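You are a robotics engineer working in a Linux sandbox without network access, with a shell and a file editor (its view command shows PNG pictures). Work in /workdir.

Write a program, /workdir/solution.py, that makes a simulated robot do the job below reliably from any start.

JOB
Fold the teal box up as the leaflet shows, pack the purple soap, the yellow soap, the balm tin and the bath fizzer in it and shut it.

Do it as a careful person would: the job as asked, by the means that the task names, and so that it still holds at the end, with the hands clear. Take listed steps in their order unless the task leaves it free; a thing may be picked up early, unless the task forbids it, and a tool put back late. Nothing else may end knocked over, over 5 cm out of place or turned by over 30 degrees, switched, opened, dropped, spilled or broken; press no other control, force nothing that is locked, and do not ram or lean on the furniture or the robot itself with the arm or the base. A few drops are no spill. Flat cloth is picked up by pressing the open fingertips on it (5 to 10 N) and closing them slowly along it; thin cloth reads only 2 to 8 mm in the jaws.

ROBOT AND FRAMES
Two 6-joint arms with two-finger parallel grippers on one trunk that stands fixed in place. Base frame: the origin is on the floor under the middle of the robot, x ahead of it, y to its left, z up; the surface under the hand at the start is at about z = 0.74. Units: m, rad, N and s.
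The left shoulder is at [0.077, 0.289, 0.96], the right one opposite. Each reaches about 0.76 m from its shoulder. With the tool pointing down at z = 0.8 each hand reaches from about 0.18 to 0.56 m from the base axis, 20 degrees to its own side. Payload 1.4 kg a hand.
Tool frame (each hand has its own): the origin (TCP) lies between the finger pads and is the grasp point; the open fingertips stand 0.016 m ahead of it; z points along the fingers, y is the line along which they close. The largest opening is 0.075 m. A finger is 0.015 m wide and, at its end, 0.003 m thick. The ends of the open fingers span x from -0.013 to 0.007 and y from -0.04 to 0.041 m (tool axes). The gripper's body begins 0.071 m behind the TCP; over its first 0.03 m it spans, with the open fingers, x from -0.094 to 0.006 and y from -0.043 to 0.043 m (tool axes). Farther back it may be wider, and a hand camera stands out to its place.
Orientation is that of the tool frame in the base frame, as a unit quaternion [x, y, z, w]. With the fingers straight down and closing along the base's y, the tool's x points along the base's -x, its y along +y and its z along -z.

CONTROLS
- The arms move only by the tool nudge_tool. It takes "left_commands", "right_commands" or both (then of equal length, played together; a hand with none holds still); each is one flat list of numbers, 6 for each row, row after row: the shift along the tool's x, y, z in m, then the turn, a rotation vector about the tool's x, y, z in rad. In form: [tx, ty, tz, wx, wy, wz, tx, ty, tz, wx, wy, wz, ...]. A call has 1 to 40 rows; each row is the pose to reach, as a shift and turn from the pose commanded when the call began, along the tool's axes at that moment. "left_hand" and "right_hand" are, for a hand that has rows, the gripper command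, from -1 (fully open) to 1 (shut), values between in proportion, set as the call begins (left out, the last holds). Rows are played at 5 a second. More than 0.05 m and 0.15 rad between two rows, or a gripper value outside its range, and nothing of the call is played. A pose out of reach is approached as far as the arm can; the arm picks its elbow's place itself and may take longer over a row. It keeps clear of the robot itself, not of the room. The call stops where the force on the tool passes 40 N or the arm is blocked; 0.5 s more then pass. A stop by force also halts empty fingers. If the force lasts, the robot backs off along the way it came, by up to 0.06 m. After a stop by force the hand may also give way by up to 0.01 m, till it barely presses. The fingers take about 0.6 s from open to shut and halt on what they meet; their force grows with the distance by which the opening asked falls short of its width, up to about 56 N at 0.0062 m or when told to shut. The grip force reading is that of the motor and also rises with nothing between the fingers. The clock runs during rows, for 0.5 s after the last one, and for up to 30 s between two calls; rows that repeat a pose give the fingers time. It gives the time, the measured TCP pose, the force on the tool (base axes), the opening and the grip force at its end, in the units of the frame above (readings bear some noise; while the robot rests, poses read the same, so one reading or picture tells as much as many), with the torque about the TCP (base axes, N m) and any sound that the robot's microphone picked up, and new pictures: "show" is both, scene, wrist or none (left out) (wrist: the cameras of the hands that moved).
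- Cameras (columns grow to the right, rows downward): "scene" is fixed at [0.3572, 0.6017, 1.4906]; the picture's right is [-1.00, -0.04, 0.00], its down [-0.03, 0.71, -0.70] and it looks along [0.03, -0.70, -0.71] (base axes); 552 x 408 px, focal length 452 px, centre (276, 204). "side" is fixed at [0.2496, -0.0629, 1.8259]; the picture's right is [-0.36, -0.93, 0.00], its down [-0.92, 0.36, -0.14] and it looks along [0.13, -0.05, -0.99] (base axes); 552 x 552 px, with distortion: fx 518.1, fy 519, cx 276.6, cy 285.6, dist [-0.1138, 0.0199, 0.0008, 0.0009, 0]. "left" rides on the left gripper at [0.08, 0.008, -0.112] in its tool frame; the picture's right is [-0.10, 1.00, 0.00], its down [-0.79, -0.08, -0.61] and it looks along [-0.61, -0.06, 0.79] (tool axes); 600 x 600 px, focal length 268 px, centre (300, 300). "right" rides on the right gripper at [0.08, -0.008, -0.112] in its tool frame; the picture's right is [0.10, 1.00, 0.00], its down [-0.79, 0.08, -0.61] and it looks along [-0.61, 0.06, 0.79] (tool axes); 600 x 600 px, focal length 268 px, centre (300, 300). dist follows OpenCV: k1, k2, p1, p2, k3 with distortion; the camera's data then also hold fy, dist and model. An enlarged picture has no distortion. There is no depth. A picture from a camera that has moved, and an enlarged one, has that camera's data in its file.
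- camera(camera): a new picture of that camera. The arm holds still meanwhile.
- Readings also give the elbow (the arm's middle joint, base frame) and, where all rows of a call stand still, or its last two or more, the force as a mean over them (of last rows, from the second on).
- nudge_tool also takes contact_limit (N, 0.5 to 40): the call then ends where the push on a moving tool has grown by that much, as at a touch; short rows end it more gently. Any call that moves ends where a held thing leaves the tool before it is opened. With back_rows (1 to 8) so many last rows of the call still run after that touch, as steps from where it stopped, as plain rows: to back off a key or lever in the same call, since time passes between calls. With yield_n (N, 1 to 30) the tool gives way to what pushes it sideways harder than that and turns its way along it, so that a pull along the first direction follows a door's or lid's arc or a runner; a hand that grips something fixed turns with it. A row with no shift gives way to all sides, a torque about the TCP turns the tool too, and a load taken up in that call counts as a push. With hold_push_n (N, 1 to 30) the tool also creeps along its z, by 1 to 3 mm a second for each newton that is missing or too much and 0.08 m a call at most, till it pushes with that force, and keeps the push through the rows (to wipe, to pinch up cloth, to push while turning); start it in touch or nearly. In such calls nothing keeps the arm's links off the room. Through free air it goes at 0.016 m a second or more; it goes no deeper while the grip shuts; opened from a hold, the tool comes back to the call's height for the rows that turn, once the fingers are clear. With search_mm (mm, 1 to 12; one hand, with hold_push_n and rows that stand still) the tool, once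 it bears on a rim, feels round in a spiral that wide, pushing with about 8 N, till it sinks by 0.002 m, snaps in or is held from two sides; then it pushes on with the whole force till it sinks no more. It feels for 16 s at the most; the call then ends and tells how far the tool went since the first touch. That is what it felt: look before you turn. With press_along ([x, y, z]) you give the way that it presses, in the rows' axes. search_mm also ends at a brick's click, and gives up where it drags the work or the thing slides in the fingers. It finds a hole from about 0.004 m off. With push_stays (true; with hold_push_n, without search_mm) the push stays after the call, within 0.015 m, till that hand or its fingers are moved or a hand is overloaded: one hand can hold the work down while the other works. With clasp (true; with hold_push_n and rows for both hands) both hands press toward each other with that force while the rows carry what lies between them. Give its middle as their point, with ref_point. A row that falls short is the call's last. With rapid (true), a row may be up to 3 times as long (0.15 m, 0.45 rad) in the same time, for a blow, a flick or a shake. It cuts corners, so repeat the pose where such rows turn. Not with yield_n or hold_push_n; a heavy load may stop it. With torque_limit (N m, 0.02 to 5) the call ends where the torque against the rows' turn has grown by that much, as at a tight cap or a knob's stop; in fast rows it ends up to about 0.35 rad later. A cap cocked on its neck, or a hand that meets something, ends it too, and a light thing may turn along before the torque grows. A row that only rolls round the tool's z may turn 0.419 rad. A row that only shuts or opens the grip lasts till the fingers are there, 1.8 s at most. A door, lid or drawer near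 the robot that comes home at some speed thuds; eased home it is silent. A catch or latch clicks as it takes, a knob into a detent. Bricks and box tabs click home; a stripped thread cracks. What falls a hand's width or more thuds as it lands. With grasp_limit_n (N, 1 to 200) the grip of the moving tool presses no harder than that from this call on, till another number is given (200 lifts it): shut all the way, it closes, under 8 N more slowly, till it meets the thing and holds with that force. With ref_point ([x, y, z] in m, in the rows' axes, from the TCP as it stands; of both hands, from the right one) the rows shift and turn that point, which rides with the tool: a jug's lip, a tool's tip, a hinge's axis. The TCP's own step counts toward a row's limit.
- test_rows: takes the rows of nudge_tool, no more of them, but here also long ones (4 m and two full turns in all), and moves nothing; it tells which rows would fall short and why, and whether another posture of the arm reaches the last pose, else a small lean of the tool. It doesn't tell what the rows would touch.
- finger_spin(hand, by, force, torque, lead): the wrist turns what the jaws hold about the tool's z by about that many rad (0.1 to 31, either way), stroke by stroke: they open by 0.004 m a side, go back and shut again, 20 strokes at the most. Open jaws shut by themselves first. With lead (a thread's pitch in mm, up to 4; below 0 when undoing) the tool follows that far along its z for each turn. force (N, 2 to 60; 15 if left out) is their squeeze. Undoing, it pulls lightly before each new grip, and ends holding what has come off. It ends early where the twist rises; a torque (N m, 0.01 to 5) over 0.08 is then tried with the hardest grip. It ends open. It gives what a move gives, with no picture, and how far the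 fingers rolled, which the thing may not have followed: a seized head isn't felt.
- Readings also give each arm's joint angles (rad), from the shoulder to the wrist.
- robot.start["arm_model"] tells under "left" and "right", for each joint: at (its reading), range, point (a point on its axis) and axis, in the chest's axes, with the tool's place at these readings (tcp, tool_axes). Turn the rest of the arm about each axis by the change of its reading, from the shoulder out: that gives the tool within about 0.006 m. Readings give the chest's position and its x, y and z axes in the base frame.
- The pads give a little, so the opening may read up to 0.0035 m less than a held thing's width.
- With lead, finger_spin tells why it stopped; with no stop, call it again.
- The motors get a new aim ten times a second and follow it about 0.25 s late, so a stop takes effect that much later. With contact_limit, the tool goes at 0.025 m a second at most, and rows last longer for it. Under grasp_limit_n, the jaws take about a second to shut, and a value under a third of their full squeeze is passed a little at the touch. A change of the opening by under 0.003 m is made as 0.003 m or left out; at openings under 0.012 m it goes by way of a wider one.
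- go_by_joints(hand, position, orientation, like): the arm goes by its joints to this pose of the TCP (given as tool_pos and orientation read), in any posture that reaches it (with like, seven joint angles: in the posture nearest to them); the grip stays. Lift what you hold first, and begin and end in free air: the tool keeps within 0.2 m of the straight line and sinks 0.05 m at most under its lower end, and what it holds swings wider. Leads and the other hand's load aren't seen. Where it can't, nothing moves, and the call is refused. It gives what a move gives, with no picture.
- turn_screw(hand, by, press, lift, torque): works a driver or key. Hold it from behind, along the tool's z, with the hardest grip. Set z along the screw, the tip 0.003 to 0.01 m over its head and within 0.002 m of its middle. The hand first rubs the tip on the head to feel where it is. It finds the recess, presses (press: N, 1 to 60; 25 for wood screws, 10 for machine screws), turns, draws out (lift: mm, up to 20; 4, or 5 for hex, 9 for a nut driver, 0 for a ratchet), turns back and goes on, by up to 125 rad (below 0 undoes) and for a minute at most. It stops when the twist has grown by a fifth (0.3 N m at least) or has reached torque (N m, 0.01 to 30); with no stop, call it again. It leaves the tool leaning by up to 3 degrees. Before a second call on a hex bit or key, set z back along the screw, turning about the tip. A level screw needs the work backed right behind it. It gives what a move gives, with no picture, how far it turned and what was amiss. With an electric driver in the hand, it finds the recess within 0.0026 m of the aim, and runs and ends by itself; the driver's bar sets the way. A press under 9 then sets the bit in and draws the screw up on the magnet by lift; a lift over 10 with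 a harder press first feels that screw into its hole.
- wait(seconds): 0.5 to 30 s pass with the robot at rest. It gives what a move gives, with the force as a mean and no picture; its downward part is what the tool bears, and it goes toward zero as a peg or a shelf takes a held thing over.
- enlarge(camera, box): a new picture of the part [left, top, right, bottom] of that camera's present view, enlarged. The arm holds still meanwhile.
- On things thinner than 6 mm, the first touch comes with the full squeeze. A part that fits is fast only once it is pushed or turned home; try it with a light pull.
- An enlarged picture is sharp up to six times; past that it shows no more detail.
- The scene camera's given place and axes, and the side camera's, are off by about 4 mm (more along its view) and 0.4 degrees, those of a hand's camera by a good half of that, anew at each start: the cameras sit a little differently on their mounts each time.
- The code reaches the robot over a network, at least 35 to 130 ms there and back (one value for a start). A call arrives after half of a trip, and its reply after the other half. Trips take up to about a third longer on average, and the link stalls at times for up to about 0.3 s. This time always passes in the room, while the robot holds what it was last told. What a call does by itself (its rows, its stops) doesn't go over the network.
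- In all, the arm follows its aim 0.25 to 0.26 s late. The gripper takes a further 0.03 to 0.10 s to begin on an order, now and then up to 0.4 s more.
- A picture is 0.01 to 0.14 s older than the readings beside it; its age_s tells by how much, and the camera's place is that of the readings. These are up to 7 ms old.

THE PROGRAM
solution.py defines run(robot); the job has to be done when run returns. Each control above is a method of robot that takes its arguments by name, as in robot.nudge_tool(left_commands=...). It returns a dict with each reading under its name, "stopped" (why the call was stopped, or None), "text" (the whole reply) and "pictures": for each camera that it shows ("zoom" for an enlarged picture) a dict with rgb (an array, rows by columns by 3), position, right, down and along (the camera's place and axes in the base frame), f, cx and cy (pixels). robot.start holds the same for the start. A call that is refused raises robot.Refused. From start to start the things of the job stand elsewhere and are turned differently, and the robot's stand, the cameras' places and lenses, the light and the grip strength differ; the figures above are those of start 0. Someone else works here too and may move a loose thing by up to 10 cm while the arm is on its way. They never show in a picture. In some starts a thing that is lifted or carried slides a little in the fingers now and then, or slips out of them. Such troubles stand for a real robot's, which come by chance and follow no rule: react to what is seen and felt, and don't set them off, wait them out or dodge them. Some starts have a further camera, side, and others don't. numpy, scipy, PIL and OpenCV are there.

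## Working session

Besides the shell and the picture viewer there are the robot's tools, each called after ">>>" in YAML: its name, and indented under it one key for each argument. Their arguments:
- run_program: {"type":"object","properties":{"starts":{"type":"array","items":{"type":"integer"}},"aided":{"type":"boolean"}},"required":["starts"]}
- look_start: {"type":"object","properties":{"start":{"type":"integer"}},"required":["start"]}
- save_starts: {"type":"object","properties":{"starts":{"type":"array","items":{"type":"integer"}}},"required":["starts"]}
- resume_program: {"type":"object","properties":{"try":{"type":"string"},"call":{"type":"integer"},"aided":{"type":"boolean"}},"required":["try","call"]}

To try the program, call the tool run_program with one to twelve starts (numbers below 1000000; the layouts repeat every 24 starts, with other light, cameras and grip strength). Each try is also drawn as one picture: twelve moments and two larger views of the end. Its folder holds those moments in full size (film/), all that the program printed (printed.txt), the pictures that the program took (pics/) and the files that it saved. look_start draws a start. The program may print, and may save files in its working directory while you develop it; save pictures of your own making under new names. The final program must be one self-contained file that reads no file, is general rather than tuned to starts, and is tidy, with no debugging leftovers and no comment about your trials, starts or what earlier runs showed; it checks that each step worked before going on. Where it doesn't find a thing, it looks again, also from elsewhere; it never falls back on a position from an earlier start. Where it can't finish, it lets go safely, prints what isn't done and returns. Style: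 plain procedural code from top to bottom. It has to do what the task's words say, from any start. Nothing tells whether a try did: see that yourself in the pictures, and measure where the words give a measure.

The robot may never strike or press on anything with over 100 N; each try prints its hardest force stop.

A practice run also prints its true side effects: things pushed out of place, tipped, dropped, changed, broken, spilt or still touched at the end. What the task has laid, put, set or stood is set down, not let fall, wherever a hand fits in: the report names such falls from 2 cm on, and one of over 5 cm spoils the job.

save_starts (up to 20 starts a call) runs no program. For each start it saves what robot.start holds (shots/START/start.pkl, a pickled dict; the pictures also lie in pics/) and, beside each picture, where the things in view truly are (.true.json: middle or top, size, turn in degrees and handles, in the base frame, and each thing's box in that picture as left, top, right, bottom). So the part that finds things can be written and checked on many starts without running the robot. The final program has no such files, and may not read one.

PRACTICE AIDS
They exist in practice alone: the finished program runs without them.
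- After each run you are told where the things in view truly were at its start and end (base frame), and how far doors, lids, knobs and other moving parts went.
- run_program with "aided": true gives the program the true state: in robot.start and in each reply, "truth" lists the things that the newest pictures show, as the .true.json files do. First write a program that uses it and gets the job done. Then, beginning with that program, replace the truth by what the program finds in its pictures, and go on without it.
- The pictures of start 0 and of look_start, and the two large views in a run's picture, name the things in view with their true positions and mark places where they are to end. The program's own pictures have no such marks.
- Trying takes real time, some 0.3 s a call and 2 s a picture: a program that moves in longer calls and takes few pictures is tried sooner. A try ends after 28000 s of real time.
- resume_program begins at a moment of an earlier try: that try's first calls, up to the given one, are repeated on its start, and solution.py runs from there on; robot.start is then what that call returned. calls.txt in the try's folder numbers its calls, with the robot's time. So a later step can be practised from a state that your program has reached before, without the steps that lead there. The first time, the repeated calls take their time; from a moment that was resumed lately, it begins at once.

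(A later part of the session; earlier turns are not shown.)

```bash
cd /workdir; wc -l src/*.py dev/*; cat src/a_arm.py
```

```text
   262 src/a_arm.py
   322 src/b_see.py
    79 src/bb_things.py
   206 src/c_box.py
   261 src/d_fold.py
   144 src/e_carry.py
   130 src/f_lid.py
    34 src/g_run.py
     2 dev/b.sh
  1158 dev/cal.pkl
    20 dev/e1.py
    13 dev/e10.py
    18 dev/e2.py
    27 dev/e3.py
    14 dev/e4.py
    15 dev/e5.py
    20 dev/e6.py
    28 dev/e7.py
    13 dev/e8.py
    17 dev/e9.py
    13 dev/flakes.py
    38 dev/geo.py
    77 dev/harness.py
     3 dev/l.sh
   131 dev/lib0.py
    23 dev/lk.py
     3 dev/m.sh
     5 dev/main.py
     4 dev/s.sh
    12 dev/sheet.py
    23 dev/t1.py
    30 dev/t10.py
    12 dev/t2.py
    26 dev/t3.py
    29 dev/t4.py
    28 dev/t5.py
    16 dev/t6.py
    22 dev/t7.py
    14 dev/t8.py
    26 dev/t9.py
   108 dev/vis0.py
  3426 total
"""Fold the teal mailer box as its leaflet shows, pack the four things in it and shut it."""
from types import SimpleNamespace

import cv2
import numpy as np
from scipy.spatial.transform import Rotation

S = SimpleNamespace()  # what is known of the robot, the box and the things to pack
HANDS = ('left', 'right')
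SIGN = {'left': 1, 'right': -1}
OTHER = {'left': 'right', 'right': 'left'}
TABLE = 0.74


class Failed(Exception):
    """A step could not be done."""


# ---------------------------------------------------------------- poses

def pose(R, p):
    M = np.eye(4)
    M[:3, :3], M[:3, 3] = R, p
    return M


def turn(v):
    return Rotation.from_rotvec(v).as_matrix()


def rotvec(R):
    return Rotation.from_matrix(R).as_rotvec()


def Rx(deg):
    return turn([np.radians(deg), 0, 0])


def Ry(deg):
    return turn([0, np.radians(deg), 0])


def Rz(deg):
    return turn([0, 0, np.radians(deg)])


def apply(M, p):
    return np.asarray(p, float) @ M[:3, :3].T + M[:3, 3]


def between(A, B, t):
    R = A[:3, :3] @ turn(t * rotvec(A[:3, :3].T @ B[:3, :3]))
    return pose(R, A[:3, 3] + t * (B[:3, 3] - A[:3, 3]))


def shifted(M, d):
    return pose(M[:3, :3], M[:3, 3] + d)


def cos_sin(deg):
    return np.cos(np.radians(deg)), np.sin(np.radians(deg))


def polar(radius, deg):
    return radius * np.array(cos_sin(deg))


DOWN = np.diag([-1.0, 1.0, -1.0])
TIP = np.array([0.0, 0.0, 0.016])  # between the fingertips, in the tool frame


# ---------------------------------------------------------------- arms

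UPPER, FORE, BEND, WRIST = 0.264, 0.25224, 0.24017, 0.074
FLANGE = np.array([0.044, 0.0, 0.1663])
JOINT_LOW = np.array([-2.57, -1.52, BEND + 0.15, -1.52, 0.05, -2.045])
JOINT_HIGH = np.array([3.0, 2.04, 3.04, 1.52, 3.09, 2.045])
STIFFNESS = np.array([75.0, 75.0, 75.0, 11.0, 11.0, 10.0])  # N m / rad
DRAG = np.radians([0.33, 0.70, 0.62, 0.45, 0.38, 0.52])  # how far friction leaves a joint behind its aim
PLAY = np.radians([0.18, 0.05, 0.0, 0.08, 0.08, 0.09])  # how far a link stays behind its motor


def fk(h, q):
    s = SIGN[h]
    A = turn([0, 0, -s * q[0]])
    angles = np.array([q[1], q[1] + q[2] - BEND, q[1] + q[2] + q[3]])
    links = np.array([UPPER, FORE, WRIST])
    R = A @ turn([0, angles[2], 0]) @ turn([-s * (q[4] - np.pi / 2), 0, 0]) @ turn([0, 0, -s * q[5]])
    return pose(R, A @ [0.02 + links @ np.sin(angles), 0, links @ np.cos(angles)] + [0.06, 0.3 * s, 0.96] + R @ FLANGE)


def ik(h, M):
    s = SIGN[h]
    p = apply(M, -FLANGE) - [0.06, 0.3 * s, 0.96]
    yaw = np.arctan2(p[1], p[0])
    R = turn([0, 0, -yaw]) @ M[:3, :3]
    pitch = np.arctan2(R[0, 2], R[2, 2]) % (2 * np.pi)
    lean = np.arcsin(np.clip(R[1, 2], -1, 1))
    u, w = np.hypot(p[0], p[1]) - 0.02 - WRIST * np.sin(pitch), p[2] - WRIST * np.cos(pitch)
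    elbow = np.arccos(np.clip((u * u + w * w - UPPER ** 2 - FORE ** 2) / (2 * UPPER * FORE), -1, 1))
    shoulder = np.arctan2(u, w) - np.arctan2(FORE * np.sin(elbow), UPPER + FORE * np.cos(elbow))
    x = (turn([0, pitch, 0]) @ turn([-lean, 0, 0])).T @ R[:, 0]
    return np.array([-s * yaw, shoulder, elbow + BEND, pitch - shoulder - elbow - BEND,
                     np.pi / 2 + s * lean, -s * np.arctan2(x[1], x[0])])


def reach_margin(h, M):
    """Degrees left to the nearest joint limit or to the stretched arm."""
    q = ik(h, M)
    return np.degrees(min((q - JOINT_LOW).min(), (JOINT_HIGH - q).min()))


def jacobian(h, q, point):
    here = apply(fk(h, q), point)
    return np.array([(apply(fk(h, q + d), point) - here) / 1e-5 for d in 1e-5 * np.eye(6)]).T


def reading(h):
    return pose(Rotation.from_quat(S.reply[h + '_orientation']).as_matrix(), S.reply[h + '_tool_pos'])


def link_joints(h):
    return ik(h, reading(h)) - PLAY * S.way[h]


def true_pose(h, q, calibration):
    return shifted(fk(h, q + calibration[:6]), calibration[6:9])


def where(h):
    return true_pose(h, link_joints(h), S.calibration[h])


def joints_for(h, M):
    return ik(h, shifted(M, -S.calibration[h][6:9])) - S.calibration[h][:6]


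def aimed(h):
    return true_pose(h, S.aim[h], S.calibration[h])


def pressing(h, M, force, point=TIP):
    """The pose to aim at so that the soft arm, held up at M, presses with this force."""
    q = ik(h, M)
    return fk(h, q + jacobian(h, q, point).T @ np.asarray(force, float) / STIFFNESS)


def felt(h, point=TIP):
    """The force that the hand exerts, from how far the joints are from their aim."""
    q = link_joints(h)
    weight = 1 / np.array([0.5, 1, 1, 0.12, 0.12, 0.1])
    torque = STIFFNESS * (S.aim[h] - q)
    return np.linalg.lstsq(jacobian(h, q, point).T * weight[:, None], torque * weight, rcond=None)[0]


def take_stock(h):
    """Take the arm's commanded pose to be the measured one."""
    S.command[h] = reading(h)
    S.aim[h] = ik(h, S.command[h])
    S.way[h] = np.zeros(6)


def begin(robot):
    S.robot, S.reply, S.clicks, S.things = robot, robot.start, 0, {}
    S.command, S.aim, S.way, S.adrift = {}, {}, {}, set()
    S.calibration = {h: np.zeros(15) for h in HANDS}
    for h in HANDS:
        take_stock(h)


def order(control, **arguments):
    """Call one of the robot's controls, keep its readings and count the clicks that it heard."""
    try:
        S.reply = control(**arguments)
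    except S.robot.Refused as refusal:
        raise Failed(f'a move was refused: {refusal}') from None
    S.clicks += S.reply['text'].count('click')


def row_count(A, B, step):
    d = np.linalg.inv(A) @ B
    return max(1, int(np.ceil(max(np.linalg.norm(d[:3, 3]), 0.33 * np.linalg.norm(rotvec(d[:3, :3]))) / step - 1e-6)))


def play_rows(rows, gap, options):
    """Play rows of joint angles, leading each joint by its friction."""
    commands = [{h: S.command[h] for h in rows}]
    for row in zip(*rows.values()):
        last, goal = commands[-1], {}
        for h, q in zip(rows, row):
            S.way[h] = np.clip(S.way[h] + np.clip(3 * (q - S.aim[h]) / DRAG, -1, 1), -1, 1)
            S.aim[h] = q
            goal[h] = fk(h, np.clip(q + S.way[h] * (DRAG + PLAY), JOINT_LOW, JOINT_HIGH))
        count = max(row_count(last[h], goal[h], 0.047) for h in rows)
        commands += [{h: between(last[h], goal[h], (i + 1) / count) for h in rows} for i in range(count)]
    for first in range(1, len(commands), 40):
        call = {h + '_hand': float(np.clip(1 - 2 * gap[h] / 0.075, -1, 1)) for h in gap}
        for h in rows:
            steps = [np.linalg.inv(S.command[h]) @ row[h] for row in commands[first:first + 40]]
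            call[h + '_commands'] = [float(x) for M in steps for x in (*M[:3, 3], *rotvec(M[:3, :3]))]
        order(S.robot.nudge_tool, **call, **options)
        S.command.update(commands[first:first + 40][-1])
        if S.reply['stopped'] or 'out of reach' in S.reply['text']:
            for h in rows:
                take_stock(h)
                S.adrift.add(h)
            raise Failed('a move was cut short')


def move(paths, gap=None, step=0.033, by_joints=False, linger=0, **options):
    """Take the hands through their poses together, at `step` metres a row; `gap` sets the jaws."""
    gap = gap or {}
    paths = {h: p if isinstance(p, list) else [p] for h, p in paths.items()}
    paths.update({h: [aimed(h)] for h in gap if h not in paths})
    rows = {h: [] for h in paths}
    last = {h: aimed(h) for h in paths}
    for i in range(max(len(p) for p in paths.values())):
        goal = {h: p[min(i, len(p) - 1)] for h, p in paths.items()}
        count = max(row_count(last[h], goal[h], step) for h in paths)
        for h in paths:
            a, b = joints_for(h, last[h]), joints_for(h, goal[h])
            for t in np.arange(1, count + 1) / count:
                rows[h].append(a + t * (b - a) if by_joints else joints_for(h, between(last[h], goal[h], t)))
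        last = goal
    play_rows({h: r + r[-1:] * linger for h, r in rows.items()}, gap, options)


def settle(goals, within=0.0015):
    """Bring hands that are in free air right to their poses."""
    for _ in range(2):
        off = [h for h, M in goals.items() if np.linalg.norm(apply(where(h), TIP) - apply(M, TIP)) > within]
        if not off:
            return
        rows = {}
        for h in off:
            error = joints_for(h, goals[h]) - link_joints(h)
            rows[h] = [S.aim[h] + np.where(error * S.way[h] > 0, error, 0.5 * error)] * 2
        play_rows(rows, {}, {})


def push_along(h, path, most, step=0.012):
    """Take a hand through its poses one by one, each time leading it by the resistance that it feels."""
    for M in path:
        force = felt(h)
        move({h: pressing(h, M, force * min(1, most / (np.linalg.norm(force) + 1e-6)))}, step=step)


def regain(h):
    """After a move was cut short, give the hand a commanded pose that is known again."""
    M = fk(h, S.aim[h])
    order(S.robot.go_by_joints, hand=h, position=M[:3, 3].tolist(),
          orientation=Rotation.from_matrix(M[:3, :3]).as_quat().tolist())
    S.command[h], S.way[h] = M, np.zeros(6)
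    S.adrift.discard(h)


def pause(seconds):
    order(S.robot.wait, seconds=seconds)


def jaws(h):
    return S.reply[h + '_grip_width']
```

```bash
cd /workdir; cat src/c_box.py src/f_lid.py src/g_run.py
```

```text
# ---------------------------------------------------------------- looking round and backing off

OPEN, SHUT = 0.075, 0.0


def own_side(h, M):
    """A pose given for the left hand, mirrored if the hand is the right one."""
    flip = np.diag([1.0, SIGN[h], 1.0, 1.0])
    return flip @ M @ flip


def home(h):
    return own_side(h, pose(DOWN, [0.30, 0.14, 0.95]))


def aside(h):
    return own_side(h, pose(DOWN, [0.30, 0.25, 0.95]))


def go_home(hands=HANDS):
    move({h: home(h) for h in hands}, {h: OPEN for h in hands}, by_joints=True, grasp_limit_n=200)
    for h in S.adrift & set(hands):
        regain(h)


def rise(hands, height):
    """Lift the fingertips straight up to a height above the table."""
    move({h: shifted(aimed(h), [0, 0, max(0.0, TABLE + height - apply(aimed(h), TIP)[2])]) for h in hands})


def back_off():
    """Let go of whatever is held and take both hands up and home."""
    for _ in range(3):
        try:
            move({}, {h: min(OPEN, jaws(h) + 0.014) for h in HANDS}, linger=2, grasp_limit_n=200)
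            rise(HANDS, 0.1)
            return go_home()
        except Failed:
            pass


def persist(step, *args, tries=4):
    """Do a step; where it fails, back off and try again."""
    for left in range(tries - 1, -1, -1):
        try:
            return step(*args)
        except Failed as failure:
            LOG('!!FAILED', step.__name__, [a for a in args if isinstance(a, str)], failure)
            if not left:
                raise
            back_off()


def views_from(R, place):
    """Pictures from both hands, the left one at this pose and the right one opposite."""
    move({h: own_side(h, pose(R, place)) for h in HANDS}, {h: OPEN for h in HANDS}, by_joints=True, linger=1)
    return take_views()


def find_blank():
    """Look at the flat box in postures like those of the work, calibrate on it and note the things in view."""
    S.balance = {}
    views = [view for R, place in (
        (DOWN, (0.30, 0.14, 0.95)), (DOWN, (0.27, 0.13, 0.86)), (DOWN, (0.42, 0.13, 0.86)),
        (Rz(-90) @ DOWN, (0.38, 0.16, 0.86)), (Rx(-40) @ Rz(-90) @ DOWN, (0.40, 0.15, 0.86)),
        (Rx(-45) @ DOWN, (0.36, 0.15, 0.84)), (Ry(-30) @ DOWN, (0.38, 0.13, 0.93)),
        (Rz(25) @ DOWN, (0.31, 0.14, 0.88))) for view in views_from(R, place)]
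    if not calibrate(views):
        raise Failed('the flat box was not found')
    S.things = spot_things(views)


def find_box(*hinges):
    """Measure the box and these hinges from above, and from elsewhere if it isn't seen there."""
    for R, place in ((DOWN, (0.30, 0.14, 0.95)), (Rz(-50) @ DOWN, (0.33, 0.22, 0.95)),
                     (Ry(-25) @ DOWN, (0.34, 0.18, 0.97))):
        if locate(views_from(R, place), hinges):
            LOG('found', S.place, {k: round(S.folds[k]) for k in hinges})
            return
    raise Failed('the box was not found')


def look(h, *hinges):
    """Measure the box from where a hand hovers, and make sure that it still lies where the hand expects it."""
    place = S.place
    if not locate(take_views([h]), hinges):
        raise Failed('the box was lost from sight')
    if np.linalg.norm((S.place - place) * [1, 1, 0.15]) > 0.025:
        raise Failed('the box has been moved')


# ---------------------------------------------------------------- hands on the box

def spot(x, y, R):
    """A place on the flat card for the shut fingertips, with the hand's orientation, in the box frame."""
    return pose(R, [x, y, HALF + 0.0015] - R @ TIP)


def pin(h, place, height=0.0, force=0.0):
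    """The aim for a hand above such a place, or pressing on it."""
    return pressing(h, shifted(box_frame() @ place, [0, 0, height]), [0, 0, -force])


def hinge(name, along=0.0):
    """A crease's frame: x along it, y toward the flat flap's edge, z out of the inner face of its parent."""
    p = PANELS[name]
    axes = np.c_[p.axis, np.cross([0, 0, 1], p.axis), [0, 0, 1]]
    return panel_poses(S.place, S.folds)[p.parent] @ pose(axes, p.point + along * p.axis)


def at_hinge(h, F, camera, lean, place, outward=0.0, force=(0, 0)):
    """The aim for a hand that closes across the crease F, leans outward and has its camera toward `camera` degrees.

    The point this far outward from between the fingertips is put at `place`, (y, z) in F, and presses with `force`."""
    flip = 1 if F[:2, 0] @ cos_sin(camera) < 0 else -1
    R = Rx(-lean) @ Rz(90 - 90 * flip) @ DOWN
    point = TIP + [0, flip * outward, 0]
    return pressing(h, F @ pose(R, [0, *place] - R @ point), F[:3, :3] @ [0, *force], point)


def in_hinge(h, F, outward=0.0):
    """Where the point this far outward from between the fingertips is, as (y, z) in F."""
    M = np.linalg.inv(F) @ where(h)
    return apply(M, TIP + [0, np.sign(M[1, 1]) * outward, 0])[1:]


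def on_wall(h, name, along, camera, lean):
    """The fingers round a flap that stands up."""
    return at_hinge(h, hinge(name, along), camera, lean, polar(0.019, S.folds[name]))


def grip_wall(h, M, force):
    """Come down to this pose round a flap and grip it."""
    move({h: shifted(M, [0, 0, 0.06])}, {h: 0.034}, by_joints=True)
    move({h: M}, step=0.02)
    move({}, {h: SHUT}, linger=4, grasp_limit_n=force)
    LOG('gripped', jaws(h))
    if not 0.001 < jaws(h) < 0.014:
        raise Failed('the card is not between the fingers')


def let_go(h):
    move({}, {h: 0.034}, linger=1, grasp_limit_n=200)
    rise([h], 0.085)


# ---------------------------------------------------------------- placing the box

FLAT_PLACE = np.array([0.41, 0.06, 0.0])  # the front toward the robot
TURNED_PLACE = np.array([0.375, -0.055, np.pi / 2])  # the front to the right, the lid to the left
TURNED = Rz(-90)  # from the base's axes to those of the turned box
CAMERA, BODY = np.array([0.1, 0.0, -0.112]), np.array([-0.094, 0.0, -0.09])  # the hand's outermost points


def slide_blank(goal):
    """Press on the flat blank with both hands and slide it."""
    start = S.place
    spots = {h: [0.04, 0, HALF + 0.001] + turn([0, 0, -start[2] / 2]) @ [0, 0.085 * SIGN[h], 0] for h in HANDS}

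    def on_blank(h, place, height, force=0, drag=0):
        R = own_side(h, pose(Rx(-15) @ Rz(-30) @ DOWN, 0))[:3, :3]
        tip = apply(box_frame(place), spots[h] + [0, 0, height])
        return pressing(h, pose(R, tip - R @ TIP), drag * np.clip(felt(h), -4, 4) * [1, 1, 0] - [0, 0, force])

    move({h: on_blank(h, start, 0.06) for h in HANDS}, {h: SHUT for h in HANDS}, by_joints=True)
    move({h: [on_blank(h, start, 0.01), on_blank(h, start, 0), on_blank(h, start, 0, 5)] for h in HANDS}, step=0.012)
    for t in (0.15, 0.35, 0.55, 0.78, 1, 1):
        move({h: on_blank(h, start + (goal - start) * [t * t, t, t], 0, 5, 1) for h in HANDS}, step=0.012)
    move({h: [on_blank(h, goal, 0.002), on_blank(h, goal, 0.06)] for h in HANDS})
    S.place = goal


def drag_box(goal, walls):
    """Take the box by the handiest of these walls and drag it."""
    shifts = [box_frame(S.place + t * (goal - S.place)) @ np.linalg.inv(box_frame()) for t in np.linspace(0, 1, 7)]

    def ease(h, M):
        return min(reach_margin(h, M), reach_margin(h, shifted(M, [0, 0, 0.06])), 60 + 500 * SIGN[h] * M[1, 3],
                   1000 * (apply(M, [CAMERA, BODY])[:, 0].min() - 0.17))

    grips = [(h, on_wall(h, name, 0, np.degrees(S.place[2]) + camera, lean)) for h in HANDS for name in walls
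             for camera in ((90, 270) if name == 'front' else (0, 180)) for lean in (0, -8)]
    h, grip = max(grips, key=lambda g: min(ease(g[0], T @ g[1]) for T in shifts))
    LOG('drag', h, grip[:3, 3], min(ease(h, T @ grip) for T in shifts))
    move({OTHER[h]: aside(OTHER[h])}, by_joints=True)
    grip_wall(h, grip, 15)
    move({h: [T @ grip for T in shifts]}, step=0.02, linger=1)
    push_along(h, [shifts[-1] @ grip], 2)
    S.place = goal
    let_go(h)


def place_box(goal, slack, *hinges):
    """Measure the box and these hinges; bring it to the goal if it is further off than the slack."""
    for _ in range(4):
        find_box(*hinges)
        if np.linalg.norm((S.place - goal) * [1, 1, 0.15]) < slack:
            return
        walls = [name for name in ('left side', 'right side') if S.folds[name] > 45]
        if walls:
            drag_box(goal, ['front'] if S.folds['inner'] > 80 else walls)
        else:
            slide_blank(goal)
    raise Failed('the box could not be brought into reach')


# ---------------------------------------------------------------- the lid

# For each flap of the lid: its width, the place along its crease and the camera's direction for the left hand,
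# where the right hand holds the lid, how far and how long it is folded, and the least angle at which it must stay.
# The wings have to pass the sides by themselves; the tuck keeps some spring, which holds the box shut.
LID_FLAPS = {
    'right wing': ((0.034, -0.21, 270), (spot(0.15, 0.055, TURNED @ Rx(28) @ Rz(120) @ DOWN), 166, 5), 86),
    'left wing': ((0.034, 0.22, 90), (spot(0.155, -0.06, TURNED @ Rx(28) @ Rz(30) @ DOWN), 166, 5), 86),
    'tuck': ((0.035, 0, 180), (spot(0.165, 0, TURNED @ Rx(25) @ DOWN), 108, 0.5), 45)}


def fold_lid_flap(name):
    flap, fold, least = LID_FLAPS[name]
    place_box(TURNED_PLACE, 0.02, name)
    if S.folds[name] < 7:
        crease('left', name, *flap)
    else:
        move({'right': aside('right'), 'left': pose(Rz(flap[2] - 180) @ DOWN, (0.38, 0.18, 0.9))}, by_joints=True)
    fold_over('left', name, *flap, *fold)
    if S.folds[name] < least:
        raise Failed(f'the {name} does not stay in')


def crease_lid():
    """Lift the lid by its tuck twice: to break the crease of the back wall, then the lid's own."""
    place_box(TURNED_PLACE, 0.02, 'tuck', 'lid')
    if S.folds['lid'] > 12:
        return
    move({'right': aside('right')}, by_joints=True)
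    grip_wall('left', on_wall('left', 'tuck', 0, 180, 30), 20)
    grip = aimed('left')

    def swung(name, angle):
        F = hinge(name)
        tip = apply(F @ pose(Rx(angle), 0) @ np.linalg.inv(F), apply(grip, TIP))
        R = turn(np.radians(0.9 * angle) * F[:3, 0]) @ grip[:3, :3]
        return pose(R, tip - R @ TIP)

    for name, x, lean, up, down in (('back', 0.071, 14, (14, 28, 38, 46), (25, 12, 4)),
                                    ('lid', 0.11, 22, (12, 24, 36, 46, 52), (40, 30, 22))):
        hold = spot(x, 0, TURNED @ Rx(lean) @ Rz(-25) @ DOWN)
        move({'right': pin('right', hold, 0.06 if name == 'back' else 0.025), 'left': grip}, {'right': SHUT}, by_joints=True)
        move({'right': [pin('right', hold, 0.012), pin('right', hold), pin('right', hold, 0, 16)]}, step=0.015)
        push_along('left', [swung(name, a) for a in up], 5, 0.015)
        LOG(name, TRUE('left', *LID), felt('left').round(1), felt('right').round(1))
        move({'left': [swung(name, a) for a in down]}, step=0.02)
        move({'right': [pin('right', hold), pin('right', hold, 0.02)]}, step=0.015)
    move({'right': shifted(pin('right', hold, 0.07), [0, -0.03, 0])}, step=0.02)
    move({}, {'left': 0.05}, linger=2, grasp_limit_n=200)
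    move({'left': shifted(aimed('left'), [0, 0, 0.06])})
    S.folds.update(back=3, lid=20)
    find_box('lid')
    ALL('lid')
    if S.folds['lid'] < 10:
        raise Failed('the lid could not be creased')


def behind(lean, place, force=(0, 0)):
    """The left hand's aim at the back crease of the turned box."""
    return at_hinge('left', hinge('back'), 180, lean, place, 0, force)


def raise_lid():
    """Get under the lid and push it over, while the right hand stands in front of the box as a stop."""
    move({'left': behind(45, (0.23, 0.13)), 'right': front(35, (0.008, 0.07))}, {h: SHUT for h in HANDS}, by_joints=True)
    move({'left': [behind(60, place) for place in ((0.23, 0.04), (0.19, 0.032), (0.15, 0.032))],
          'right': [front(35, (0.008, 0.012)), front(35, (0.008, 0)), front(35, (0.008, 0), force=(0, -12))]}, step=0.02)
    move({'left': [behind(lean, (y, z), (-n, 0)) for lean, y, z, n in (
        (60, 0.125, 0.05, 0), (60, 0.095, 0.064, 0.5), (58, 0.06, 0.07, 1), (52, 0.025, 0.074, 2),
        (45, 0, 0.076, 1.5), (38, -0.02, 0.077, 1))]}, step=0.015)
    push_along('left', [behind(36, (-0.036, 0.075)), behind(36, (-0.046, 0.072))], 6, 0.015)
    move({'left': behind(36, (in_hinge('left', hinge('back'))[0] - 0.004, 0.069), (-0.5, -2))}, step=0.01)
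    move({'right': [front(35, (0.008, 0.002)), front(25, (0.035, 0.02)), front(15, (0.035, 0.07))]}, step=0.02)
    move({'right': front(15, (0.04, 0.13))}, {'right': 0.034})
    S.folds.update(back=90, lid=55)
    look('right', 'lid')
    LOG('raised', S.place, S.folds['lid'], TRUE('left', *LID), in_hinge('left', hinge('back')), felt('left').round(1))


def tuck_in():
    """With the left hand as a stop behind the box, lead the tuck in behind the inner wall and press the lid down."""
    gap = 0.034

    def on_tuck(tilt, slope, clear=0.0, force=0.0):
        """The outer fingertip on the tuck, the lid `tilt` degrees above level and the tuck `slope` degrees below."""
        corner = [-0.153, 0.044 + clear] + polar(0.143, tilt)
        lean = np.degrees(np.arcsin((polar(0.023, tilt + slope)[1] + HALF) / (gap + 0.002))) - tilt + 9
        return front(lean, corner + polar(0.023, -slope) + polar(HALF, 90 - slope), gap / 2, (-force, 0))

    tilt = 90 - S.folds['lid']
    move({'right': [on_tuck(tilt, 57 - tilt, 0.03), on_tuck(tilt, 57 - tilt, 0.008)]}, step=0.02)
    move({'right': [on_tuck(tilt, 60 - tilt), on_tuck(26, 42, 0, 0.5)]}, step=0.01)
    TELL_LID('taken')
    move({'left': [behind(30, (0, 0.075)), behind(20, (0.025, 0.055)), behind(10, (0.02, 0.012)), behind(8, (0.006, 0.008))]},
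         step=0.015)
    settle({'left': behind(8, (0.006, 0.008))})
    move({'left': [behind(8, (0.006, 0)), behind(8, (0.006, 0), (0, -20))]}, step=0.012)
    for tilt, slope in ((25, 52), (25, 66), (24, 80), (22, 92), (19, 98), (16, 100), (13, 100), (11.5, 98)):
        push_along('right', [on_tuck(tilt, slope, 0, 1)], 5.5, 0.008)
        TELL_LID((tilt, slope))
    inner = -gap / 2 - 0.002
    move({'right': [front(32, (0.012, 0.056), gap / 2), front(12, (-0.026, 0.072), inner), front(12, (-0.026, 0.05), inner)]},
         step=0.01)
    push_along('right', [front(12, (-0.026, z), inner) for z in (0.047, 0.046)], 8, 0.005)
    TELL_LID('down')
    move({'right': front(12, (-0.02, 0.11), inner),
          'left': [behind(8, (0.009, 0.002)), behind(8, (0.03, 0.03)), behind(15, (0.09, 0.1))]}, step=0.015)


def measure_lid(slack):
    """Tell from above whether the lid lies back, stands or is down, and measure it."""
    views = views_from(DOWN, (0.30, 0.2, 0.95))
    states = [{**S.folds, 'back': back, 'lid': lid, 'tuck': tuck} for back, lid, tuck in
              ((3, 20, 58), (25, 25, 58), (50, 28, 58), (52, 49, 55), (89, 78, 94), (89, 91, 90))]
    S.folds = max(states, key=lambda folds: cover(views, folds))
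    LOG('state', [round(cover(views, f)) for f in states])
    place_box(TURNED_PLACE, slack, 'back', 'lid')
    ALL('lid')


def shut_box():
    measure_lid(0.03)
    if S.folds['back'] + S.folds['lid'] < 150:
        raise_lid()
        tuck_in()
        measure_lid(np.inf)
    if S.folds['back'] + S.folds['lid'] < 175:
        raise Failed('the lid does not stay shut')


# ---------------------------------------------------------------- the job

def fold_tray():
    for step in (crease_side, fold_side, fold_ears):
        for h in HANDS:
            persist(step, h)
        CHECK(step.__name__)
    for step in (crease_front, crease_top, lock_front):
        persist(step)
        CHECK(step.__name__)


def clear_table():
    for name in sorted(THINGS, key=lambda n: -abs(S.things.get(n, [0, 1])[1])):
        persist(park, name, tries=8)
    CHECK('cleared')


def pack_things():
    for name in sorted(THINGS, key=lambda n: abs(S.things[n][1])):
        persist(pack, name, tries=8)
    S.things = {}
    CHECK('packed')


def shut_lid():
    for name in LID_FLAPS:
        persist(fold_lid_flap, name)
    CHECK('flaps')
    persist(crease_lid)
    CHECK('lid')
    persist(shut_box)
```

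```bash
cd /workdir; cat src/d_fold.py
```

```text
# ---------------------------------------------------------------- folding a flap

def crease(h, name, width, along, camera):
    """Break the crease of a flap that lies flat.

    One fingertip holds the card down inside the crease, the other is squeezed on the flap's edge and rolls it up."""
    def astride(gap, roll, height=0.0, force=(0, 0), share=0.0):
        span = gap + 0.004
        place = [width - 0.068, HALF + height] + share * polar(span, roll)
        return at_hinge(h, hinge(name, along), camera, -roll, place, (share - 0.5) * span, force)

    move({OTHER[h]: aside(OTHER[h]), h: pose(Rz(camera - 180) @ DOWN, home(h)[:3, 3] + [0.06, 0, -0.04])}, by_joints=True)
    move({h: astride(OPEN, -2, 0.06)}, by_joints=True)
    look(h)
    move({h: astride(OPEN, -2, 0.008)}, step=0.02)
    settle({h: astride(OPEN, -2, 0.008)})
    move({h: [astride(OPEN, -2, 0, (0, -n), 0.5) for n in (0, 8, 22)]}, step=0.01, linger=1)
    move({h: astride(0.066, -2, 0, (0, -22), 0.5)}, {h: 0.035}, linger=4, grasp_limit_n=16)
    LOG('squeezed', name, jaws(h), in_hinge(h, hinge(name, along), jaws(h) / 2))
    for roll in np.linspace(2, 530 * width, 4):
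        if jaws(h) < 0.045:
            raise Failed(f'the finger slid off the {name}')
        move({h: astride(jaws(h), roll, 0, (-2, -24))}, step=0.006)
    LOG('rolled', name, jaws(h), TRUE(h, name))
    move({h: astride(0.064, 10, 0, (0, -8))}, step=0.012)
    move({h: astride(0.07, 2, 0.002)}, {h: OPEN}, step=0.012, grasp_limit_n=200)
    move({h: astride(OPEN, -2, 0.06)})
    S.folds[name] = 15
    look(h, name)
    LOG('creased', name, S.folds[name], TRUE(h, name))
    if S.folds[name] < 7:
        raise Failed(f'the {name} could not be creased')


def fold_over(h, name, width, along, camera, hold, far, seconds):
    """Take a creased flap up by its edge, fold it to `far` degrees and keep it there; it springs back to over half."""
    g, F, low, gap = OTHER[h], hinge(name, along), 0.62 * width, 0.026

    def finger(y, z, force=(0, 0)):
        return at_hinge(h, F, camera, 14, (y, z), gap / 2, force)

    def on_edge(angle):
        return finger(*polar(width, angle) - [0, 0.008])

    def on_face(angle):
        return finger(*polar(low, angle) + polar(HALF, angle - 90))

    move({h: finger(width + 0.01, 0.06), g: pin(g, hold, 0.07)}, {h: gap, g: SHUT}, by_joints=True)
    move({h: [finger(width + 0.01, 0.012), finger(width + 0.008, 0)], g: [pin(g, hold, 0.012), pin(g, hold)]}, step=0.018)
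    move({h: finger(width, -0.0005), g: pin(g, hold, 0, 26)}, step=0.012)
    move({h: [finger(width - 0.002, 0, (-2, 0)), finger(width - 0.005, 0.006, (-4, 1))]}, step=0.01)
    push_along(h, [on_edge(a) for a in (42, 56, 70, 84)], 13)
    push_along(h, [on_face(a) for a in np.linspace(100, far, 1 + int(np.ceil((far - 100) / 16)))], 13)
    LOG('far', TRUE(h, name), in_hinge(h, F, 0.013), felt(h).round(1), felt(g).round(1))
    pause(seconds)
    S.folds[name] = 0.57 * far
    clear = polar(width, S.folds[name])[0] + 0.012
    move({h: [on_face(a) for a in np.linspace(far, S.folds[name], 4)[1:]] + [finger(clear, low), finger(clear, 0.06)],
          g: [pin(g, hold, 0, 26)] * 3 + [pin(g, hold), pin(g, hold, 0.05)]}, step=0.02)
    seen = locate(take_views(), [name])
    LOG('set', name, seen, S.folds[name], S.place, TRUE(h, name))
    if not seen:
        find_box(name)


# ---------------------------------------------------------------- the sides and their ears

def on_base(h):
    """Where a hand holds the base down, out of the other hand's way."""
    return own_side(h, spot(0, 0.058, Rx(-22) @ DOWN))


def crease_side(h):
    name = h + ' side'
    place_box(FLAT_PLACE, 0.02, name)
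    if S.folds[name] < 7:
        crease('left', name, 0.043, -0.02 if h == 'left' else 0.03, 180)


def fold_side(h):
    name = h + ' side'
    place_box(FLAT_PLACE, 0.035, name)
    fold_over(h, name, 0.043, 0, 180, on_base(OTHER[h]), 142, 8)
    if S.folds[name] < 68:
        raise Failed(f'the {name} does not stay up')


def ear_pose(h, end, angle, force=0.0, clear=0.0, height=0.0):
    """The shut fingertips low against the outer face of an ear at this angle; `end` is -1 in front and 1 behind."""
    c, s = cos_sin(angle)
    out, inward = np.array([end * c, -s, 0]), np.array([-end * s, -c, 0])
    place = [end * 0.0733, 0.0925, 0.012 + height] + 0.037 * out - (HALF + 0.005 + clear) * inward
    roll = np.interp(angle, [0, 60], [-122, -135]) if end < 0 else 20
    R = Rx(-np.interp(angle, [30, 110], [28, 14])) @ Rz(roll) @ DOWN
    B = box_frame()
    return pressing(h, B @ own_side(h, pose(R, place - R @ TIP)), B[:3, :3] @ (force * inward * [1, SIGN[h], 1]))


def fold_ears(h):
    """Push a side's ears in, far enough for them to stay across the box."""
    g, ears = OTHER[h], {1: h + ' back ear', -1: h + ' front ear'}
    place_box(FLAT_PLACE, 0.035, h + ' side', *ears.values())
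    hold = on_base(g)
    move({g: pin(g, hold, 0.07)}, {g: SHUT, h: SHUT}, by_joints=True)
    move({g: [pin(g, hold, 0.015), pin(g, hold), pin(g, hold, 0, 15)]}, step=0.015)
    for end in [end for end, name in ears.items() if S.folds[name] < 72]:
        move({h: ear_pose(h, end, 0, 0, 0.02, 0.06)}, by_joints=True)
        move({h: ear_pose(h, end, 0, 0, 0.02)}, step=0.02)
        move({h: [ear_pose(h, end, angle, np.interp(angle, [0, 25, 55], [1, 2.5, 1]))
                  for angle in (0, 12, 25, 40, 55, 70, 85, 100, 115, 130 if end > 0 else 145)]}, step=0.016)
        pause(4)
        move({h: [ear_pose(h, end, angle, 0, 0.003) for angle in (115, 95, 75)]
              + [ear_pose(h, end, 65, 0, 0.008, 0.06)]}, step=0.02)
        S.folds[ears[end]] = 85
    move({g: [pin(g, hold), pin(g, hold, 0.07)]}, step=0.02)
    find_box(h + ' side', *ears.values())
    ALL('ears')
    if min(S.folds[name] for name in ears.values()) < 65:
        raise Failed(f'the {h} ears do not stay in')


# ---------------------------------------------------------------- the front wall

BEHIND_FRONT = spot(0.0315, 0.012, TURNED @ Rx(-28) @ DOWN)  # where the left hand holds the base of the turned box


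def front(lean, place, outward=0.0, force=(0, 0)):
    """The right hand's aim at the front crease of the turned box."""
    return at_hinge('right', hinge('front'), 180, lean, place, outward, force)


def crease_front():
    """Hold the front wall down and tip the box up over it until the crease between them gives."""
    place_box(TURNED_PLACE, 0.013, 'left side', 'right side', 'front')
    if S.folds['front'] > 7:
        return
    F, hold = hinge('front'), spot(-0.0915, 0.008, TURNED @ Rx(30) @ DOWN)
    move({'right': pin('right', hold, 0.07)}, {'right': SHUT}, by_joints=True)
    grip_wall('left', on_wall('left', 'left side', 0.04, 90, 90 - S.folds['left side']), 14)
    move({'right': [pin('right', hold, 0.012), pin('right', hold), pin('right', hold, 0, 18)]}, step=0.015)
    grip = aimed('left')

    def tipped(angle, force=0):
        G = F @ pose(Rx(-angle), 0) @ np.linalg.inv(F)
        upright = pose(Ry(0.85 * angle * np.sign(F[:3, 0] @ grip[:3, 1])), 0)
        return pressing('left', G @ grip @ upright, force * G[:3, 2])

    move({'left': [tipped(a, n) for a, n in ((10, 1.5), (20, 3), (28, 3.5), (36, 3))]}, step=0.012)
    pause(2)
    LOG('tipped', TRUE('right', 'front wall'))
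    move({'left': [tipped(a) for a in (30, 20, 12)]}, step=0.015)
    move({'left': [tipped(a) for a in (9, 6, 3, 0)],
          'right': [pin('right', hold, 0, 3)] + [pin('right', hold, z) for z in (0.004, 0.01, 0.07)]}, step=0.015)
    let_go('left')
    S.folds['front'] = 10
    find_box('front')
    if S.folds['front'] < 6:
        raise Failed('the front wall could not be creased')


def crease_top():
    """Lift the front flap, grip it down to the wall's top and bend it there."""
    place_box(TURNED_PLACE, 0.025, 'front', 'top')
    if S.folds['top'] > 14:
        return
    gap, top = 0.04, polar(0.044, 55)
    move({'right': front(35, (0.106, 0.05), gap / 2), 'left': pin('left', BEHIND_FRONT, 0.07)},
         {'right': gap, 'left': SHUT}, by_joints=True)
    move({'right': [front(35, (0.104, 0.012), gap / 2), front(35, (0.102, 0.001), gap / 2)],
          'left': [pin('left', BEHIND_FRONT, 0.012), pin('left', BEHIND_FRONT)]}, step=0.018)
    move({'right': front(35, (0.084, 0.001), gap / 2, (-1, 0)), 'left': pin('left', BEHIND_FRONT, 0, 18)}, step=0.012)
    move({'right': [front(35, polar(r, a), gap / 2, polar(2, a + 90)) for r, a in ((0.072, 10), (0.058, 28), (0.046, 48))]},
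         step=0.014)
    move({'right': front(35, top, force=polar(2, 145))}, {'right': 0.016}, step=0.008)
    move({}, {'right': SHUT}, linger=3, grasp_limit_n=50)
    LOG('gripped', jaws('right'), TRUE('right', *FRONT), in_hinge('right', hinge('front')))
    if jaws('right') < 0.001:
        raise Failed('the front flap is not between the fingers')
    move({'right': [front(lean, top, force=polar(n, 145)) for lean, n in ((22, -1), (10, -3), (0, -4), (-8, -3))]},
         step=0.014, linger=2)
    LOG('bent', TRUE('right', *FRONT))
    move({'right': front(10, top)}, step=0.025)
    move({'right': front(20, top)}, {'right': 0.05}, linger=1, grasp_limit_n=200)
    move({'right': front(30, polar(0.105, 50)), 'left': [pin('left', BEHIND_FRONT), pin('left', BEHIND_FRONT, 0.07)]},
         step=0.025)
    S.folds.update(front=25, top=21)
    find_box('front', 'top')
    ALL('top')
    if S.folds['front'] + S.folds['top'] < 30:
        raise Failed('the top of the front wall could not be creased')


def leading(gap, lean, place, force=(0, 0)):
    """The right hand's aim with its inner fingertip at this place."""
    return front(lean, place, -gap / 2 - 0.002, force)


def roll_front():
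    """Push the front wall up and its flap over the ears, and bend the inner wall down behind them.

    The ears bind under the flap while the wall leans on them, so the hand pulls outward as it presses them down."""
    narrow, wide = 0.016, 0.042
    move({'right': leading(narrow, 20, (0.11, 0.09)), 'left': pin('left', BEHIND_FRONT, 0.07)},
         {'right': narrow, 'left': SHUT}, by_joints=True)
    move({'right': [leading(narrow, 20, (0.11, z)) for z in (0.07, 0.055, 0.045)],
          'left': [pin('left', BEHIND_FRONT, 0.012), pin('left', BEHIND_FRONT), pin('left', BEHIND_FRONT, 0, 18)]}, step=0.015)
    move({'right': [leading(narrow, 20, place, force) for place, force in (
        ((0.06, 0.05), (-1, 0)), ((0.025, 0.067), (-2, 0)), ((-0.005, 0.07), (-3, 0)), ((-0.022, 0.067), (-3, -2)),
        ((-0.032, 0.057), (-1, -5)))]}, step=0.012)
    TELL('over')
    for lean, z, force in ((16, 0.051, (0, -14)), (8, 0.046, (0, -19)), (3, 0.043, (2, -20)), (3, 0.041, (4.5, -20))):
        move({'right': leading(narrow, lean, (-0.035, z), force)}, step=0.008, linger=1)
        TELL(('iron', lean, force))
    move({'right': leading(narrow, -5, (-0.028, 0.041), (0, -7))}, step=0.008, linger=1)
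    for gap in (0.029, wide):
        move({'right': leading(gap, -5, (-0.029, 0.04), (0, -6))}, {'right': gap}, step=0.008, linger=1)
    TELL('spread')
    move({'right': leading(wide, 0, (-0.031, 0.04), (0, -16))}, step=0.006, linger=2)
    TELL('bent')
    push_along('right', [leading(wide, 0, (-0.032, z)) for z in (0.018, 0.012, 0.009)], 12, 0.006)
    TELL('down')
    if in_hinge('right', hinge('front'))[1] > 0.022:
        raise Failed('the inner wall does not go down')


def seat_front():
    """Pinch the inner wall upright, slide its tabs into their slots and press it home from above."""
    move({}, {'right': SHUT}, linger=5, grasp_limit_n=50)
    TELL('pinched')
    move({}, {'right': SHUT}, linger=2, grasp_limit_n=10)
    middle, low = in_hinge('right', hinge('front'))
    for n in (10, 15, 19):
        move({'right': front(0, (middle, low), force=(0, -n))}, step=0.006, linger=1)
        TELL(('seat', n, S.reply['right_finger_force']))
    middle = in_hinge('right', hinge('front'))[0]
    move({'right': front(0, (middle, low))}, step=0.012)
    move({}, {'right': 0.022}, linger=1, grasp_limit_n=200)
    move({'right': front(0, (middle, 0.056))}, step=0.02)
    TELL('free')
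    move({}, {'right': SHUT}, linger=2)
    settle({'right': front(0, (middle - 0.001, 0.054))})
    move({'right': [front(0, (middle - 0.001, 0.044), force=(0, -n)) for n in (0, 8, 16, 24)]}, step=0.008, linger=2)
    TELL('pressed')
    move({'right': [front(0, (middle - 0.001, 0.047)), front(0, (middle, 0.1))],
          'left': [pin('left', BEHIND_FRONT), pin('left', BEHIND_FRONT, 0.09)]}, step=0.02)


def lock_front():
    place_box(TURNED_PLACE, 0.025, 'front', 'top', 'inner')
    S.clicks = 0
    roll_front()
    seat_front()
    if not S.clicks:
        S.folds.update(front=55, top=50, inner=50)
        raise Failed('the tabs did not click home')
    S.folds.update({name: 90 for h in HANDS for name in ('front', 'top', 'inner', h + ' side', h + ' front ear')})
    find_box('front')
    if S.folds['front'] < 78:
        raise Failed('the front wall does not stay up')
```

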